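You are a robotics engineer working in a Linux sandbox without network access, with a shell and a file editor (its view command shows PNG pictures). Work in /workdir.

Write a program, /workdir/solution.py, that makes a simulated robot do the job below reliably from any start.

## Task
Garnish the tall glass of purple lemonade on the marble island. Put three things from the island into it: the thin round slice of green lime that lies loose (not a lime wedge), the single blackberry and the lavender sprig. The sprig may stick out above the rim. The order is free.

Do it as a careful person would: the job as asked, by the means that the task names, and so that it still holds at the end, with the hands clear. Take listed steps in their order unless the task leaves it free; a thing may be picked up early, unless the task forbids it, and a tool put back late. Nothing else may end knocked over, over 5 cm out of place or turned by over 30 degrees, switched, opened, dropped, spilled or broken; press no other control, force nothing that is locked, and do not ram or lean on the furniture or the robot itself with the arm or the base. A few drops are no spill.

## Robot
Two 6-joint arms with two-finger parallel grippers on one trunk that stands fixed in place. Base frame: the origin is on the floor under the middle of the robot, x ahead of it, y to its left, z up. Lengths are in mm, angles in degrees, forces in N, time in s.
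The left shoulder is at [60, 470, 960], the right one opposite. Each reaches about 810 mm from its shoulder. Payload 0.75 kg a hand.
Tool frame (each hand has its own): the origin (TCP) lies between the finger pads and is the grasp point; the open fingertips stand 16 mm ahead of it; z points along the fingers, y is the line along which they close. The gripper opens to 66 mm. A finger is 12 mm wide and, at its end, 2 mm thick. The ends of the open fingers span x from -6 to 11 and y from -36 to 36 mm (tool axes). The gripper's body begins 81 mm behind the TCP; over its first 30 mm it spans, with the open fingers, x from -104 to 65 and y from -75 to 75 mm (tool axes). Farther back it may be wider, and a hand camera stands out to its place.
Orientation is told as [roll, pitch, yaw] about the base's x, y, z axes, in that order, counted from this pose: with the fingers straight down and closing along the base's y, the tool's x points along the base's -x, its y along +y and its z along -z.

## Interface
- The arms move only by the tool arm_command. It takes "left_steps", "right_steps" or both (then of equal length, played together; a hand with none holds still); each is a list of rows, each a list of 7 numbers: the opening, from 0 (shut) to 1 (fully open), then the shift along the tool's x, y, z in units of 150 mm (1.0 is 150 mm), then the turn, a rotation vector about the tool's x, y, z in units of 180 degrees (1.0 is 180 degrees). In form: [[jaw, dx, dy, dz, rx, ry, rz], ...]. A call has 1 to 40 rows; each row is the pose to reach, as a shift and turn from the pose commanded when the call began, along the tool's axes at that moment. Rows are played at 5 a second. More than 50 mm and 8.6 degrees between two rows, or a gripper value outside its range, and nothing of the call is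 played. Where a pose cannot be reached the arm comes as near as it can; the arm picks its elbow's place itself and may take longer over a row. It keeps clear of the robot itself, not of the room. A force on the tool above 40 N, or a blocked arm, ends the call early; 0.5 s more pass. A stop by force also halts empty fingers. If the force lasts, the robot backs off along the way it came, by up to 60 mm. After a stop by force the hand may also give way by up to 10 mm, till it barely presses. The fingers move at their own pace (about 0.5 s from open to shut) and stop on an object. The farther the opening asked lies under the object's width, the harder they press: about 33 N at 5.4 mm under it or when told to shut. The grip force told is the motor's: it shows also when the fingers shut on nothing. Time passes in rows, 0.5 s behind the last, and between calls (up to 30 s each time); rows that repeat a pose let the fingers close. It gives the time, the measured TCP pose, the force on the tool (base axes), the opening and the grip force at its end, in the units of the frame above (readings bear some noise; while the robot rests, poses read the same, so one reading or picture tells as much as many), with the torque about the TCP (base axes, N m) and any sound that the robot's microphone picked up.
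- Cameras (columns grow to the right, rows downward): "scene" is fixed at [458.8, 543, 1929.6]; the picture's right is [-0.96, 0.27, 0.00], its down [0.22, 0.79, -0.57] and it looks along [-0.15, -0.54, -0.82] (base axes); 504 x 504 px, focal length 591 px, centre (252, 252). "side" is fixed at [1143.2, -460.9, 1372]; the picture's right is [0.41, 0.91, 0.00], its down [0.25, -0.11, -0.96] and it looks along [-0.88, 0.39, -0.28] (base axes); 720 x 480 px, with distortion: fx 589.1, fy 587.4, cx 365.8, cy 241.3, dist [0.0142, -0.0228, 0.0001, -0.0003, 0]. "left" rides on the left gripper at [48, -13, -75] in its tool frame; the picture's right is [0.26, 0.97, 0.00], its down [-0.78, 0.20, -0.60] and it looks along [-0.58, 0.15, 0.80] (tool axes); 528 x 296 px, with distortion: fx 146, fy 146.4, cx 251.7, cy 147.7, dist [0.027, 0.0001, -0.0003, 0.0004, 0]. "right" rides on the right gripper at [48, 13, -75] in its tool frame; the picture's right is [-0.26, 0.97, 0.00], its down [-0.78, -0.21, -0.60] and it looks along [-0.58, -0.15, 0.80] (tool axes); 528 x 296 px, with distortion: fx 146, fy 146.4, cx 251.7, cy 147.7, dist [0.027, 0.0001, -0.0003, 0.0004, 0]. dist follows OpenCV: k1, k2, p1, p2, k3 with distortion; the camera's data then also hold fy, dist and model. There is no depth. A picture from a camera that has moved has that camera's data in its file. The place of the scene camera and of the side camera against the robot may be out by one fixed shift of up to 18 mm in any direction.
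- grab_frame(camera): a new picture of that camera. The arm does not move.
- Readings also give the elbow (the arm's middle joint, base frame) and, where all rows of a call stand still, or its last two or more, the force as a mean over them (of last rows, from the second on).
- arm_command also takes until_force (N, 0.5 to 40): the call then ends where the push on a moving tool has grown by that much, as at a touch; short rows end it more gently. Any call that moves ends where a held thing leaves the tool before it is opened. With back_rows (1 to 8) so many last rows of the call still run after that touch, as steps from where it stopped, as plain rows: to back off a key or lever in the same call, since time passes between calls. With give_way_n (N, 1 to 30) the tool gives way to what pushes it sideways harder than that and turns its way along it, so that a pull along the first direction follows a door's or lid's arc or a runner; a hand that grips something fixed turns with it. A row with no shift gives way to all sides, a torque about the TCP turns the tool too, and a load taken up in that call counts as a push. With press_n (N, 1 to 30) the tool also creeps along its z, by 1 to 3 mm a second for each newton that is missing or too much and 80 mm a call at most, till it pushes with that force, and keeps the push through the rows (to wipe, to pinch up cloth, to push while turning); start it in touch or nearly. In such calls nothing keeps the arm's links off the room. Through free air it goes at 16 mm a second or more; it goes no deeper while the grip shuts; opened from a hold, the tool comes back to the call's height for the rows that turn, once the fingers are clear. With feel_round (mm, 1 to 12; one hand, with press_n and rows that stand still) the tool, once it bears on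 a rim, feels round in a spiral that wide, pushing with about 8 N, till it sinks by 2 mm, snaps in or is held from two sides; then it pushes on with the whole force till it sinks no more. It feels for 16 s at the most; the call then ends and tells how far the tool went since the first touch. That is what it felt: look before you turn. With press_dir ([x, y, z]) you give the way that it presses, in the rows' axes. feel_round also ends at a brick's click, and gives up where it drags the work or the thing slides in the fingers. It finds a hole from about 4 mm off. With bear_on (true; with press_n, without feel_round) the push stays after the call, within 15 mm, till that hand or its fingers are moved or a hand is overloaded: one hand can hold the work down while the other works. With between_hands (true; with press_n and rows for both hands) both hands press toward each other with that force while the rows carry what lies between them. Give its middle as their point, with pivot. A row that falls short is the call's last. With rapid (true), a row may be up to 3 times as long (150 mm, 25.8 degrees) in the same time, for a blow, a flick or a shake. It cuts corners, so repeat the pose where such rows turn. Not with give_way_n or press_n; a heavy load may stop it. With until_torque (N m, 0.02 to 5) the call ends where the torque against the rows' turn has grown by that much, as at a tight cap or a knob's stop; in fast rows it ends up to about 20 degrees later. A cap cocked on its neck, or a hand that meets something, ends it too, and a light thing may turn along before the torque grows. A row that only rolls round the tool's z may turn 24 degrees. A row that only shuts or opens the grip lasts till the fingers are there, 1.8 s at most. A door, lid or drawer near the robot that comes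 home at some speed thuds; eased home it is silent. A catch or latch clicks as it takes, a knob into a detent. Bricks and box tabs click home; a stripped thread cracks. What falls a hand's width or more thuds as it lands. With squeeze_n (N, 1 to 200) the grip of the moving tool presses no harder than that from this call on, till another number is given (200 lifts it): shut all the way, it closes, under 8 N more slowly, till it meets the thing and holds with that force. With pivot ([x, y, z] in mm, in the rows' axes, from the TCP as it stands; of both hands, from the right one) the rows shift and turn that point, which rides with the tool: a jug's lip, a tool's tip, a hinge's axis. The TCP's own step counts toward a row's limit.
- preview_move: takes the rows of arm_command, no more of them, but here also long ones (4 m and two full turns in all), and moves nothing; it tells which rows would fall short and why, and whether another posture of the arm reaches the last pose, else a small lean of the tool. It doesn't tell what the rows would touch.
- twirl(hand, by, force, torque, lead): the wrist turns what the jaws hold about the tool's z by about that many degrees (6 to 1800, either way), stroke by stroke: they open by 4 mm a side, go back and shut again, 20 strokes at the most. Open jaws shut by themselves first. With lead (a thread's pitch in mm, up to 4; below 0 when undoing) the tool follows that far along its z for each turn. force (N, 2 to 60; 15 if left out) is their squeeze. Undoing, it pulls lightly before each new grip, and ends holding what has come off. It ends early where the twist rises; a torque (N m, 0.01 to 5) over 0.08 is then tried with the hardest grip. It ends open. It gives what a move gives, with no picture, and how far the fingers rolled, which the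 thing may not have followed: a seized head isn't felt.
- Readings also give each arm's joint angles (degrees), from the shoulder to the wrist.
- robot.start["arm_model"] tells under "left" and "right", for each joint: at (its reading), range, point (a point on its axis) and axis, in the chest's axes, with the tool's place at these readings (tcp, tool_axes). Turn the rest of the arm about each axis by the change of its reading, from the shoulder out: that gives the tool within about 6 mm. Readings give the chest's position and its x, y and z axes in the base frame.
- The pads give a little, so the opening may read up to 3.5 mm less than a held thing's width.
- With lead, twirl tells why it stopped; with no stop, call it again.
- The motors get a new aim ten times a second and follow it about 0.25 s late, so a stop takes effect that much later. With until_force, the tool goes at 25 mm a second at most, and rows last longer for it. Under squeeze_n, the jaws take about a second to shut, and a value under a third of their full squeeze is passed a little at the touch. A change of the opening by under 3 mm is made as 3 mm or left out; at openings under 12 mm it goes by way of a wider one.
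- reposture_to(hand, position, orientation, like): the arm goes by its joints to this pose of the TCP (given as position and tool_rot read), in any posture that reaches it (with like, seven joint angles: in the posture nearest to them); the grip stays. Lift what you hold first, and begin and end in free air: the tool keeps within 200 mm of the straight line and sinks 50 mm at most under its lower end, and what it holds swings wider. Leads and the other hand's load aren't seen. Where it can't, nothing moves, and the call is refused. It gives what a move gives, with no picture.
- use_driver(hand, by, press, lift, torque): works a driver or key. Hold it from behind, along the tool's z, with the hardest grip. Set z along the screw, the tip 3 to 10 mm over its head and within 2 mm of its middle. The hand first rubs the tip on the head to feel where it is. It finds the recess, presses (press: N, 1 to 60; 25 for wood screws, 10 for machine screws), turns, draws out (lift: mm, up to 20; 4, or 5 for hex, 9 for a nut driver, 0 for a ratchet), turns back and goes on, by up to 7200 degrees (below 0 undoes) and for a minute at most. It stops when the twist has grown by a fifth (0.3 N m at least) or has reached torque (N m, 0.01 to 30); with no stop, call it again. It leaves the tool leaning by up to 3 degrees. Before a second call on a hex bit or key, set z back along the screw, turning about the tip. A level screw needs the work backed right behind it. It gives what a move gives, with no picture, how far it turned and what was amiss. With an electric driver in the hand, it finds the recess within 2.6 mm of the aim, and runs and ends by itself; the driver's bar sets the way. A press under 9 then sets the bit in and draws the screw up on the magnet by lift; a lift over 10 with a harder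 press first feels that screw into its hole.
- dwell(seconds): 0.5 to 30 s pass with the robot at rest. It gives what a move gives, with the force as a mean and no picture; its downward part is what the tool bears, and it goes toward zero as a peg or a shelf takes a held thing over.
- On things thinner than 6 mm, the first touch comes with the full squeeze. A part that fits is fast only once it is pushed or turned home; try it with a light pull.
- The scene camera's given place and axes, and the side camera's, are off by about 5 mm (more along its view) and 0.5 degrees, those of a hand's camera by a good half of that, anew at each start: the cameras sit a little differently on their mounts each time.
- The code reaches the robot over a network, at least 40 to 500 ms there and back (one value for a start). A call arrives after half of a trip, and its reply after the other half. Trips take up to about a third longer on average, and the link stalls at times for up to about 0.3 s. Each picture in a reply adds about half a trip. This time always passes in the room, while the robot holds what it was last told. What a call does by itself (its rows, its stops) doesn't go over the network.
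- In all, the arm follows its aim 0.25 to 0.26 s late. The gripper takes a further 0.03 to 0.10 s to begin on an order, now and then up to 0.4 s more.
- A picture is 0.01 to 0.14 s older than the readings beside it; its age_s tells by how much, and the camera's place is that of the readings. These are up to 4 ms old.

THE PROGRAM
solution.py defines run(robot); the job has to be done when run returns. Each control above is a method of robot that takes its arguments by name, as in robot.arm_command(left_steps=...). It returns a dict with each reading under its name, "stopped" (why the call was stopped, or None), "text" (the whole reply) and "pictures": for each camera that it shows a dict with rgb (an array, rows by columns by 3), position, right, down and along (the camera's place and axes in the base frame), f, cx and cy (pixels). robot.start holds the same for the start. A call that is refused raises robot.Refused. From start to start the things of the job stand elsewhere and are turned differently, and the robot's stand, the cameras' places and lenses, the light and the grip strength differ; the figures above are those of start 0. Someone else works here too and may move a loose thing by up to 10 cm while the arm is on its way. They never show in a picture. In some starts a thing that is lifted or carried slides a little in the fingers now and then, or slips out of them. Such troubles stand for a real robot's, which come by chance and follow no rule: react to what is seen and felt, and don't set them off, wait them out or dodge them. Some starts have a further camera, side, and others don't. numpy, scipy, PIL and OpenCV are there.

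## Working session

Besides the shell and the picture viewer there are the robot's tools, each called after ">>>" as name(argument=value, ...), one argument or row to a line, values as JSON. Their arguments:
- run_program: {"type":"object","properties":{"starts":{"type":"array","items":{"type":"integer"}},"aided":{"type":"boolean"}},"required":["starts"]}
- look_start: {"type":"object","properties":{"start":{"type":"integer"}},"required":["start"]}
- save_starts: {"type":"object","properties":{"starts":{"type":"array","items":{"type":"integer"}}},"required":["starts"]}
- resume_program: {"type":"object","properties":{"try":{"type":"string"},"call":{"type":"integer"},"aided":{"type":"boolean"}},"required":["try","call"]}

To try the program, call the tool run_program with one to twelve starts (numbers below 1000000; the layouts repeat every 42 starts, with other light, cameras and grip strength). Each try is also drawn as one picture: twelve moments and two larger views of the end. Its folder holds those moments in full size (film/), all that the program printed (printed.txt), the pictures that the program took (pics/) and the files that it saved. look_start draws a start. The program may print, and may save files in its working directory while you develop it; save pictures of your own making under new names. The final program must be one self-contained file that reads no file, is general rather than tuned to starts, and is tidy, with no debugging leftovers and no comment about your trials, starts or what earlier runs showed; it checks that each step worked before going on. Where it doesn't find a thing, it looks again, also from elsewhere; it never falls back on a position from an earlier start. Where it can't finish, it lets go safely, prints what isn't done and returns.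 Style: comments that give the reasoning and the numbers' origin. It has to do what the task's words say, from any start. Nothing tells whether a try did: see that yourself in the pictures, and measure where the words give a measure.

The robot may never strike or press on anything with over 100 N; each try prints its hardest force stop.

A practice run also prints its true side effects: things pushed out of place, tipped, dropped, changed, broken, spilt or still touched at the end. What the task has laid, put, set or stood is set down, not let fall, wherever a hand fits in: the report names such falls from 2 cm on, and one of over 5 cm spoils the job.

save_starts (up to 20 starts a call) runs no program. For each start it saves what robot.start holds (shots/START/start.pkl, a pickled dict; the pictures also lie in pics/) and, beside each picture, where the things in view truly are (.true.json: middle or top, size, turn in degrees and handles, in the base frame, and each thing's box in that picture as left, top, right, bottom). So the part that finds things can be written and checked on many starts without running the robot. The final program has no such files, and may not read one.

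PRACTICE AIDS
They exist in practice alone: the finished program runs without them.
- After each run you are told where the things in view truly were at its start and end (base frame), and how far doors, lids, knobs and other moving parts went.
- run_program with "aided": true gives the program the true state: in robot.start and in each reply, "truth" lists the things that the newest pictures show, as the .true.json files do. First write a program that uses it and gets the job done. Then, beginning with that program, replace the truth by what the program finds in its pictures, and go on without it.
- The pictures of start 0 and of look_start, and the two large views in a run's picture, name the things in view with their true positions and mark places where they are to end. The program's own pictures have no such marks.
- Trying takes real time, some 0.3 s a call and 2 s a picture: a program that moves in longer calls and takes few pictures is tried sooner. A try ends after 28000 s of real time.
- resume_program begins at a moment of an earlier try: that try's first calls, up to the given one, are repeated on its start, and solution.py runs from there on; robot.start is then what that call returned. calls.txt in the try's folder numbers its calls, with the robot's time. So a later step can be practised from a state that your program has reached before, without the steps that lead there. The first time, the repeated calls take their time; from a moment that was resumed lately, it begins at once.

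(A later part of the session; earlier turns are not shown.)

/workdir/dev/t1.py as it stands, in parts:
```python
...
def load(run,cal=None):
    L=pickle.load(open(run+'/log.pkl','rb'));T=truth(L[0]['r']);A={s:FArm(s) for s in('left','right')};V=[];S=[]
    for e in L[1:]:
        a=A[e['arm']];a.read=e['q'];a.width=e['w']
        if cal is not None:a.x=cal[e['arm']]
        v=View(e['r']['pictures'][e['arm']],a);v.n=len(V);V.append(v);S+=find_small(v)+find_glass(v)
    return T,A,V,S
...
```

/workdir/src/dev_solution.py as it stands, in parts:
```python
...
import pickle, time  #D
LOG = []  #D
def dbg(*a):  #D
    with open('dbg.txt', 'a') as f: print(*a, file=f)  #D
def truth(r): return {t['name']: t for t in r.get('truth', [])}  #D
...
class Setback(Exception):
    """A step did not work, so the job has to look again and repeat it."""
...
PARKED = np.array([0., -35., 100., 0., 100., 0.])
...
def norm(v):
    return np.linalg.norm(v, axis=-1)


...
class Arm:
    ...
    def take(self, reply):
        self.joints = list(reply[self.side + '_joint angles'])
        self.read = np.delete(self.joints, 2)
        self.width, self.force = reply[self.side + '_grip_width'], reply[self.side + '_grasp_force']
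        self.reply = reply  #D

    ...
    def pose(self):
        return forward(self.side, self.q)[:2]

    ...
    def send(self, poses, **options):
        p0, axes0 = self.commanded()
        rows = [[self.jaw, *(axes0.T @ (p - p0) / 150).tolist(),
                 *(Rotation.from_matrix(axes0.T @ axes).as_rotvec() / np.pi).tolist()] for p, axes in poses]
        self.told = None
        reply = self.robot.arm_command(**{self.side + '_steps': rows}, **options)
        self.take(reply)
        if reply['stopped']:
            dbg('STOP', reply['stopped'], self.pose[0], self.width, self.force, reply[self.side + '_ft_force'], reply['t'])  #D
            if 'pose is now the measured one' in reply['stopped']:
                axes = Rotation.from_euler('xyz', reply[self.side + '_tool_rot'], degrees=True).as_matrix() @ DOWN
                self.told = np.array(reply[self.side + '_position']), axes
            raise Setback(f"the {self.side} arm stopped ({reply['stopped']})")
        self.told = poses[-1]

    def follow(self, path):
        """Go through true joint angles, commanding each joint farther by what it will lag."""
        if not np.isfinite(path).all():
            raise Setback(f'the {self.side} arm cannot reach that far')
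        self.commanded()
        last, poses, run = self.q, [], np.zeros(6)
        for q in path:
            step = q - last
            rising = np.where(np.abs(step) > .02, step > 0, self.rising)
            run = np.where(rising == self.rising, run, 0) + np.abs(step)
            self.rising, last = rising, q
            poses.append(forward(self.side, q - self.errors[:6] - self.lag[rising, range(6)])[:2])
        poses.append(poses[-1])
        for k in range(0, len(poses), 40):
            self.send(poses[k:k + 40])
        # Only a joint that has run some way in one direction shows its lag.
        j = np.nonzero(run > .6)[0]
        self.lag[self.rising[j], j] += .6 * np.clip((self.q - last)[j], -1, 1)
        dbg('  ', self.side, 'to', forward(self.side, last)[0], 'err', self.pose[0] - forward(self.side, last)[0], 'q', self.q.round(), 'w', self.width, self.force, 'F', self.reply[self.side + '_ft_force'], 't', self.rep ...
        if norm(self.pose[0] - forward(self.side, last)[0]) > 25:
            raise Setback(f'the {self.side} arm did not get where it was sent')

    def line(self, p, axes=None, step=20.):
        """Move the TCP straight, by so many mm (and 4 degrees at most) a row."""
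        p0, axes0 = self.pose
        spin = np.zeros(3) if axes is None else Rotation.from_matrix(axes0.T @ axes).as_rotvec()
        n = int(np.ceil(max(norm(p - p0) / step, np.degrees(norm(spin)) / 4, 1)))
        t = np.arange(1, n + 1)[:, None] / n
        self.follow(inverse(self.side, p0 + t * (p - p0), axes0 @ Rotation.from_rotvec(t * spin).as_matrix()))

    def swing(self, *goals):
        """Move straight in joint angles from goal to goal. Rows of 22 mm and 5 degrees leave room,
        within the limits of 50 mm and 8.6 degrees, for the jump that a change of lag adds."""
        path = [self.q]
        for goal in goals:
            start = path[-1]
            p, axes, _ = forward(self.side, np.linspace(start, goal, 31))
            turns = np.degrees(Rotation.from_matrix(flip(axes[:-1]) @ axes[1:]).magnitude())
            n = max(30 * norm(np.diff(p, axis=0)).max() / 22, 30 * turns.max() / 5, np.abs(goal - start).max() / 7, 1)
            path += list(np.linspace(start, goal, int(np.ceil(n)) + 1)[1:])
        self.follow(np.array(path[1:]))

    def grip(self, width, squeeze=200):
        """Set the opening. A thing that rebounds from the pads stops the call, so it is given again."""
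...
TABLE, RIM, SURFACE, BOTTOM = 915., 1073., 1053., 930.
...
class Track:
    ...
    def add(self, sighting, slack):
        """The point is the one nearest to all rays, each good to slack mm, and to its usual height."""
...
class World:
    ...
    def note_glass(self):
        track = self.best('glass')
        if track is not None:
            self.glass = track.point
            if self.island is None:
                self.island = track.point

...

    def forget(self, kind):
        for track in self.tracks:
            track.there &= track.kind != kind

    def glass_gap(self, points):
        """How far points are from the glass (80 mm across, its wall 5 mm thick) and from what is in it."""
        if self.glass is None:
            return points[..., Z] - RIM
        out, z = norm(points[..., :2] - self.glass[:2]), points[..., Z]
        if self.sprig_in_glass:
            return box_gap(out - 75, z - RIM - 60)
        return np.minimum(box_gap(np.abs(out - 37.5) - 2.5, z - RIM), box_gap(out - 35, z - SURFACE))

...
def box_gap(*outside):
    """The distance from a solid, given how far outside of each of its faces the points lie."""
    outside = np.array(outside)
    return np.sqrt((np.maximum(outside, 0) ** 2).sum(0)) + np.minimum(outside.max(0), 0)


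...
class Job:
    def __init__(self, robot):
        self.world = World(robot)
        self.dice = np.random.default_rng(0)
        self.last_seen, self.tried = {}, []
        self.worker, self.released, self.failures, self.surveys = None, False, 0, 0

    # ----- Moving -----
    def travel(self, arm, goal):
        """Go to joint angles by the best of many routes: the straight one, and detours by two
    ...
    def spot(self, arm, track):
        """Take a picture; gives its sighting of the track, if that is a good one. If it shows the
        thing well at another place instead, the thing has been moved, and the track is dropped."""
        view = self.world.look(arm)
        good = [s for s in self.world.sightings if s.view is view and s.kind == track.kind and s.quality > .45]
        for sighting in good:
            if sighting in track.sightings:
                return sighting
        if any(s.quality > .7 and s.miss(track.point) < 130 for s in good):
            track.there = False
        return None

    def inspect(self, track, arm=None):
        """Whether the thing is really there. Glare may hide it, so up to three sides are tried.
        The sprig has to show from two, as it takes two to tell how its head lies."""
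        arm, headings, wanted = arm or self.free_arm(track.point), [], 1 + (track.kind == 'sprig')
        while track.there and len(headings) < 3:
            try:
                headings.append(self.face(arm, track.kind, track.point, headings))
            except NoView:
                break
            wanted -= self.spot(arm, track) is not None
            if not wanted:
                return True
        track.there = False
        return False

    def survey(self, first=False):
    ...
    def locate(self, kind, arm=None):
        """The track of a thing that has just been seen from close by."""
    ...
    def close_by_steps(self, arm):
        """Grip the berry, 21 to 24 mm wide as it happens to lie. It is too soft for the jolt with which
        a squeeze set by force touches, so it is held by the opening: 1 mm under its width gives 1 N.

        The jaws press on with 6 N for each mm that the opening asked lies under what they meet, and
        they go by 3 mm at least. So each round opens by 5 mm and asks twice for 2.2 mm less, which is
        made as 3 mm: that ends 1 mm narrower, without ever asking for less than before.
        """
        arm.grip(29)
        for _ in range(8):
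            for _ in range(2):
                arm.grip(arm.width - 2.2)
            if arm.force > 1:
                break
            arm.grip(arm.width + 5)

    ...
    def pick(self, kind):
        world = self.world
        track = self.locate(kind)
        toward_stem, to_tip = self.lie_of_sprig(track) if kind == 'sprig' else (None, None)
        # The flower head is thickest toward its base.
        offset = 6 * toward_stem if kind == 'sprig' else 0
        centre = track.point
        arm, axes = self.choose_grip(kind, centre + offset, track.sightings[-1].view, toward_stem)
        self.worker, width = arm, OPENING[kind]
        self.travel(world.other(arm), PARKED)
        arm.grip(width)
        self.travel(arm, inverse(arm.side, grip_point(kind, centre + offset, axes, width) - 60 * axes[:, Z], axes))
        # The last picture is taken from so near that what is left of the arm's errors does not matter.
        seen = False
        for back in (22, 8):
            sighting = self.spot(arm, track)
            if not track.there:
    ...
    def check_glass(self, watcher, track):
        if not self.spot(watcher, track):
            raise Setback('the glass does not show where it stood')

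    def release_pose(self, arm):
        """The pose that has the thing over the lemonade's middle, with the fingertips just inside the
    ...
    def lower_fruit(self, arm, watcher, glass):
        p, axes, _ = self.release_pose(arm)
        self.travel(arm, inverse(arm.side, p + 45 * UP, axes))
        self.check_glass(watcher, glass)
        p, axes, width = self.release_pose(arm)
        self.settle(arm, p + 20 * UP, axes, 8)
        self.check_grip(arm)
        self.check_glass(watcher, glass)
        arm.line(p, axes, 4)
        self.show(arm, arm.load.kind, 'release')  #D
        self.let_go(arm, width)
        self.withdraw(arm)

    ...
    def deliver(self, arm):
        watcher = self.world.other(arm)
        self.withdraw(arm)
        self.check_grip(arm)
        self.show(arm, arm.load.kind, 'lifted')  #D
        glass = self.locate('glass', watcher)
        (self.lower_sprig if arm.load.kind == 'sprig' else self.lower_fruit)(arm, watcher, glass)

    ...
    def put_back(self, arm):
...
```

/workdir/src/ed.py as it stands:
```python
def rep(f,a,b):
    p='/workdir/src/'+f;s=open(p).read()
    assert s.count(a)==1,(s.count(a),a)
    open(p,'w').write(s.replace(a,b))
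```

View /workdir/m1.png

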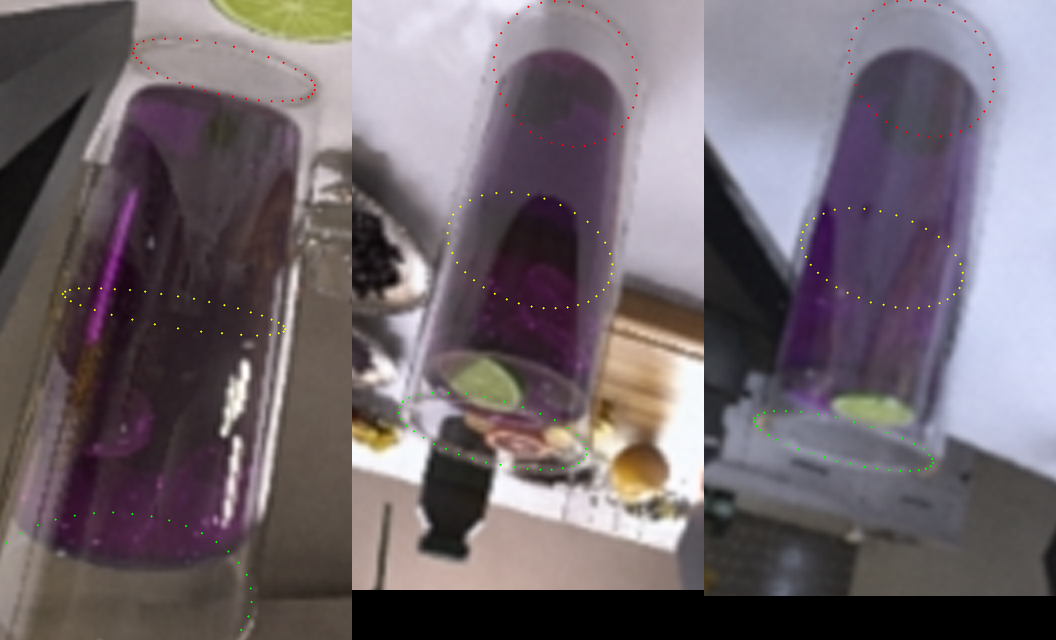

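```bash
cd /workdir/src; cat > /tmp/e.py <<'E'
import sys;sys.path.insert(0,'/workdir/src')
from ed import rep
rep('p3.py','''        """How far points are from the glass (80 mm across, its wall 5 mm thick) and from what is in it."""''',
'''        """How far points are from the glass and from what is in it. It is 80 mm across from halfway up
        and 66 mm at its foot, and its wall is 5 mm thick."""''')
rep('p3.py','''        return np.minimum(box_gap(np.abs(out - 37.5) - 2.5, z - RIM), box_gap(out - 35, z - SURFACE))''',
'''        out = out - np.interp(z, (TABLE, 990), (33, 40))
        return np.minimum(box_gap(np.abs(out + 2.5) - 2.5, z - RIM), box_gap(out, z - SURFACE))''')
rep('p1.py','''        rows = [[self.jaw, *(axes0.T @ (p - p0) / 150).tolist(),
                 *(Rotation.from_matrix(axes0.T @ axes).as_rotvec() / np.pi).tolist()] for p, axes in poses]
        self.told = None
        reply = self.robot.arm_command(**{self.side + '_steps': rows}, **options)
        self.take(reply)
''','''        rows = [np.zeros(6)]
        for p, axes in poses:
            row = np.r_[axes0.T @ (p - p0), Rotation.from_matrix(axes0.T @ axes).as_rotvec(degrees=True)]
            # A row may go 50 mm and 8.6 degrees; a longer one is split.
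            step = row - rows[-1]
            rows += list(np.linspace(rows[-1], row, 2 + int(max(norm(step[:3]) / 48, norm(step[3:]) / 8.2)))[1:])
        steps = [[self.jaw, *(row[:3] / 150).tolist(), *(row[3:] / 180).tolist()] for row in rows[1:]]
        reply = self.robot.arm_command(**{self.side + '_steps': steps}, **options)
        self.told = None
        self.take(reply)
''')
rep('p1.py','''        for k in range(0, len(poses), 40):
            self.send(poses[k:k + 40])
''','''        # So few rows turn the tool by less than the half turn that a call can express.
        for k in range(0, len(poses), 28):
            self.send(poses[k:k + 28])
''')
rep('p1.py','''        """Move straight in joint angles from goal to goal. Rows of 22 mm and 5 degrees leave room,
        within the limits of 50 mm and 8.6 degrees, for the jump that a change of lag adds."""''',
'''        """Move straight in joint angles from goal to goal, at an easy 22 mm or 5 degrees a row."""''')
rep('p4.py','if arm.force > 1:','if arm.force > 1.5:')
rep('p4.py','''            track.there = False
        return None
''','''            self.world.drop(track)
        return None
''')
rep('p4.py','''                return True
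        track.there = False
        return False
''','''                return True
        self.world.drop(track)
        return False
''')
rep('p4.py','''            track.there = False
            raise Setback('the flower head has no stem')''','''            self.world.drop(track)
            raise Setback('the flower head has no stem')''')
rep('p3.py','''    def forget(self, kind):''','''    def drop(self, track):
        """A closer look has shown that nothing is there."""
        track.there = False
        self.note_glass()

    def forget(self, kind):''')
# dev-only faults
rep('p1.py','''LOG = []  #D
''','''LOG = []  #D
FAULT = ''  #D
''')
rep('p4.py','''        world = self.world
        track = self.locate(kind)
''','''        world = self.world
        track = self.locate(kind)
        if 'move' in FAULT and kind not in self.faulted:  #D
            self.faulted.add(kind); self.pick(kind); arm = self.worker; p, axes = arm.load.source  #D
            arm.load.source = (p + dict(berry=(60, 60, 0), lime=(20, -70, 0), sprig=(40, 50, 0))[kind], axes)  #D
            self.put_back(arm); self.travel(arm, PARKED); self.tried = []; track.there = True; dbg('MOVED')  #D
            if 'early' in FAULT: track = self.locate(kind)  #D
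''')
rep('p4.py','''        self.last_seen, self.tried = {}, []
''','''        self.last_seen, self.tried = {}, []
        self.faulted = set()  #D
''')
rep('p4.py','''        self.check_glass(watcher, glass)
        p, axes, width = self.release_pose(arm)
''','''        self.check_glass(watcher, glass)
        p, axes, width = self.release_pose(arm)
''')
rep('p4.py','''        glass = self.locate('glass', watcher)
''','''        if 'drop' in FAULT and arm.load.kind not in self.faulted:  #D
            self.faulted.add(arm.load.kind); arm.line(arm.pose[0] + [10, 0, 40]); arm.grip(arm.width + 12); dbg('DROPPED')  #D
        glass = self.locate('glass', watcher)
''')
E
python3 /tmp/e.py; cat > build.py <<'E'
import sys,re
s=''.join(open(f'/workdir/src/p{k}.py').read() for k in (1,2,3,4))
open('/workdir/src/dev_solution.py','w').write(s)
if 'final' in sys.argv:
    s=''.join(l for l in s.splitlines(True) if not l.rstrip().endswith('#D'))
    s=re.sub(r'\n{4,}','\n\n\n',s)
    s=re.sub(r'\n{3,}(    )',r'\n\n\1',s)
elif sys.argv[1:]:
    s=s.replace("FAULT = ''",f"FAULT = {sys.argv[1]!r}")
open('/workdir/solution.py','w').write(s)
compile(s,'solution.py','exec');print(len(s.splitlines()),'lines')
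E
python3 build.py move
```

```text
1402 lines
```

>>> run_program(
  starts=[48],
  aided=true,
)

```text
start 48: the program ran to its end; ended at 585 s after 297 calls; force stops 0; side effects: none; picture: runs/031_start48/film.png
truly, at the start (base frame, mm): lime slice middle [396.0, 332.0, 919.0], turned 45.0 degrees; tall cocktail glass middle [446.0, 78.0, 994.0], turned 90.0 degrees; blackberry middle [381.0, 176.0, 927.0], turned -65.0 degrees; lavender sprig middle [405.0, -234.0, 927.0], turned -36.0 degrees; large shaker tin middle [365.0, 538.0, 1003.0], turned 90.0 degrees; copper teapot handle middle [643.0, -398.0, 1091.0], turned to -0.0 degrees (shut -124.0, open 124.0); small glass lid middle [643.0, -398.0, 1046.0], turned 90.0 degrees; small shaker tin middle [596.0, 613.0, 977.0], turned 90.0 degrees; sugar syrup cup middle [641.0, 456.0, 965.0], turned 90.0 degrees; ribbed glass teapot middle [633.0, -382.0, 975.0], turned 123.0 degrees; ice cube middle [427.0, 88.0, 1041.0], turned -120.0 degrees; ice cube middle [458.0, 84.0, 1038.0], turned 27.0 degrees
truly, at the end (base frame, mm): lime slice middle [434.0, 81.0, 1040.0], turned 60.0 degrees; tall cocktail glass middle [446.0, 78.0, 994.0], turned 90.0 degrees; blackberry middle [437.0, 67.0, 937.0], turned 85.0 degrees; lavender sprig middle [435.0, 67.0, 1033.0], turned 142.0 degrees; large shaker tin middle [365.0, 538.0, 1003.0], turned 90.0 degrees; copper teapot handle middle [643.0, -398.0, 1091.0], turned to -0.0 degrees (shut -124.0, open 124.0); small glass lid middle [643.0, -398.0, 1046.0], turned 90.0 degrees; ice cube middle [437.0, 96.0, 1041.0], turned -170.0 degrees
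truly, parts that move: copper teapot handle turns from -124 (shut) to 124 (open) degrees: -0 at the start, -0 to -0 on the way, -0 at the end; island linen drawer slides from 0 (shut) to 400 (open) mm: 0 at the start, 0 to 0 on the way, 0 at the end
Trying again: the blackberry does not show between the fingers.
Trying again: the lime slice does not show between the fingers.
Trying again: the lavender sprig does not show between the fingers.
All three things are in the glass.
```

```bash
cd /workdir/src; python3 build.py drop
```

```text
1402 lines
```

>>> run_program(
  starts=[20,21,23],
  aided=true,
)

```text
start 20: the program ran to its end; ended at 557 s after 283 calls; force stops 0; side effects: none; picture: runs/032_start20/film.png
truly, at the start (base frame, mm): lime slice middle [486.0, 326.0, 919.0], turned 6.0 degrees; tall cocktail glass middle [496.0, 78.0, 994.0], turned 90.0 degrees; blackberry middle [442.0, 237.0, 927.0], turned 33.0 degrees; lavender sprig middle [495.0, -158.0, 927.0], turned 178.0 degrees; large shaker tin middle [415.0, 538.0, 1003.0], turned 90.0 degrees; copper teapot handle middle [693.0, -398.0, 1091.0], turned to -0.0 degrees (shut -124.0, open 124.0); small shaker tin middle [646.0, 613.0, 977.0], turned 90.0 degrees; small glass lid middle [693.0, -398.0, 1046.0], turned 90.0 degrees; ice cube middle [477.0, 88.0, 1041.0], turned -120.0 degrees; sugar syrup cup middle [691.0, 456.0, 965.0], turned 90.0 degrees; ribbed glass teapot middle [683.0, -382.0, 975.0], turned 123.0 degrees
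truly, at the end (base frame, mm): lime slice middle [497.0, 62.0, 1042.0], turned -37.0 degrees; tall cocktail glass middle [496.0, 78.0, 994.0], turned 90.0 degrees; blackberry middle [511.0, 67.0, 941.0], turned -45.0 degrees; lavender sprig middle [472.0, 73.0, 1031.0], turned -74.0 degrees; large shaker tin middle [415.0, 538.0, 1003.0], turned 90.0 degrees
truly, parts that move: copper teapot handle turns from -124 (shut) to 124 (open) degrees: -0 at the start, -0 to -0 on the way, -0 at the end; island linen drawer slides from 0 (shut) to 400 (open) mm: 0 at the start, 0 to 0 on the way, 0 at the end
Trying again: the blackberry has slipped out.
Trying again: the blackberry is not in the glass.
Trying again: the lime slice has slipped out.
Trying again: the lime slice is not in the glass.
Trying again: the lavender sprig has slipped out.
All three things are in the glass.

start 21: the program ran to its end; ended at 799 s after 361 calls; force stops 0; side effects: blackberry broken; picture: runs/032_start21/film.png
truly, at the start (base frame, mm): lime slice middle [502.0, 114.0, 919.0], turned -123.0 degrees; tall cocktail glass middle [496.0, 28.0, 994.0], turned 90.0 degrees; blackberry middle [420.0, 118.0, 927.0], turned 119.0 degrees; lavender sprig middle [509.0, -170.0, 927.0], turned 109.0 degrees; large shaker tin middle [415.0, 488.0, 1003.0], turned 90.0 degrees; small glass jug middle [488.0, 604.0, 948.0], turned 90.0 degrees; copper teapot handle middle [693.0, -448.0, 1091.0], turned to -0.0 degrees (shut -124.0, open 124.0); small shaker tin middle [646.0, 563.0, 977.0], turned 90.0 degrees; small glass lid middle [693.0, -448.0, 1046.0], turned 90.0 degrees; ribbed glass teapot middle [683.0, -432.0, 975.0], turned 123.0 degrees; sugar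 syrup cup middle [691.0, 406.0, 965.0], turned 90.0 degrees
truly, at the end (base frame, mm): lime slice middle [481.0, 29.0, 1036.0], turned -101.0 degrees; tall cocktail glass middle [496.0, 28.0, 994.0], turned 90.0 degrees; blackberry middle [502.0, 32.0, 939.0], turned 167.0 degrees; lavender sprig middle [496.0, 13.0, 1033.0], turned -136.0 degrees; large shaker tin middle [415.0, 488.0, 1003.0], turned 90.0 degrees; copper teapot handle middle [693.0, -448.0, 1091.0], turned to -0.0 degrees (shut -124.0, open 124.0)
truly, parts that move: copper teapot handle turns from -124 (shut) to 124 (open) degrees: -0 at the start, -0 to -0 on the way, -0 at the end; island linen drawer slides from 0 (shut) to 400 (open) mm: 0 at the start, 0 to 0 on the way, 0 at the end
Trying again: the blackberry has slipped out.
Trying again: the blackberry is not in the glass.
Trying again: the lime slice has slipped out.
Trying again: the lime slice is not in the glass.
Trying again: the lavender sprig has slipped out.
Trying again: the lavender sprig is not in the glass.
Trying again: the glass does not show where it stood.
All three things are in the glass.

start 23: the program ran to its end; ended at 563 s after 307 calls; force stops 0; side effects: none; picture: runs/032_start23/film.png
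truly, at the start (base frame, mm): lime slice middle [480.0, 301.0, 919.0], turned -6.0 degrees; tall cocktail glass middle [446.0, 28.0, 994.0], turned 90.0 degrees; blackberry middle [416.0, 256.0, 927.0], turned -146.0 degrees; lavender sprig middle [423.0, -181.0, 927.0], turned 96.0 degrees; large shaker tin middle [365.0, 488.0, 1003.0], turned 90.0 degrees; small glass jug middle [438.0, 604.0, 948.0], turned 90.0 degrees; copper teapot handle middle [643.0, -448.0, 1091.0], turned to -0.0 degrees (shut -124.0, open 124.0); small shaker tin middle [596.0, 563.0, 977.0], turned 90.0 degrees; small glass lid middle [643.0, -448.0, 1046.0], turned 90.0 degrees; ribbed glass teapot middle [633.0, -432.0, 975.0], turned 123.0 degrees; sugar syrup cup middle [641.0, 406.0, 965.0], turned 90.0 degrees; black napkin middle [578.0, 676.0, 917.0], its own corners [[671.0, 610.0, 916.0], [672.0, 616.0, 917.0], [664.0, 614.0, 918.0], [664.0, 616.0, 919.0]], 26% lying open; wide glass lid middle [609.0, 666.0, 935.0], turned 90.0 degrees; long bar spoon middle [607.0, 723.0, 921.0], turned -175.0 degrees
truly, at the end (base frame, mm): lime slice middle [447.0, 25.0, 1038.0], turned 86.0 degrees; tall cocktail glass middle [446.0, 28.0, 994.0], turned 90.0 degrees; blackberry middle [458.0, 21.0, 937.0], turned -108.0 degrees; lavender sprig middle [461.0, 25.0, 1032.0], turned 144.0 degrees; large shaker tin middle [365.0, 488.0, 1003.0], turned 90.0 degrees; small glass jug middle [438.0, 604.0, 948.0], turned 90.0 degrees; copper teapot handle middle [643.0, -448.0, 1091.0], turned to -0.0 degrees (shut -124.0, open 124.0); small glass lid middle [643.0, -448.0, 1046.0], turned 90.0 degrees; ribbed glass teapot middle [633.0, -432.0, 975.0], turned 123.0 degrees
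truly, parts that move: copper teapot handle turns from -124 (shut) to 124 (open) degrees: -0 at the start, -0 to -0 on the way, -0 at the end; island linen drawer slides from 0 (shut) to 400 (open) mm: 0 at the start, 0 to 0 on the way, 0 at the end
Trying again: the blackberry has slipped out.
Trying again: the blackberry is not in the glass.
Trying again: the fingers have not got hold of the blackberry.
Trying again: the lime slice has slipped out.
Trying again: the lime slice is not in the glass.
Trying again: the lavender sprig has slipped out.
Trying again: the lavender sprig is not in the glass.
All three things are in the glass.
```

```bash
cd /workdir/src; wc -l p*.py; cat build.py; ls ../runs | tail -20
```

```text
  262 p1.py
  280 p2.py
  229 p3.py
  631 p4.py
 1402 total
import sys,re
s=''.join(open(f'/workdir/src/p{k}.py').read() for k in (1,2,3,4))
open('/workdir/src/dev_solution.py','w').write(s)
if 'final' in sys.argv:
    s=''.join(l for l in s.splitlines(True) if not l.rstrip().endswith('#D'))
    s=re.sub(r'\n{4,}','\n\n\n',s)
    s=re.sub(r'\n{3,}(    )',r'\n\n\1',s)
elif sys.argv[1:]:
    s=s.replace("FAULT = ''",f"FAULT = {sys.argv[1]!r}")
open('/workdir/solution.py','w').write(s)
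compile(s,'solution.py','exec');print(len(s.splitlines()),'lines')
028_start11
028_start13
028_start2
028_start4
028_start6
028_start8
028_start9
029_start14
029_start15
029_start16
029_start17
029_start18
029_start19
029_start44
029_start51
030_start15
031_start48
032_start20
032_start21
032_start23
```

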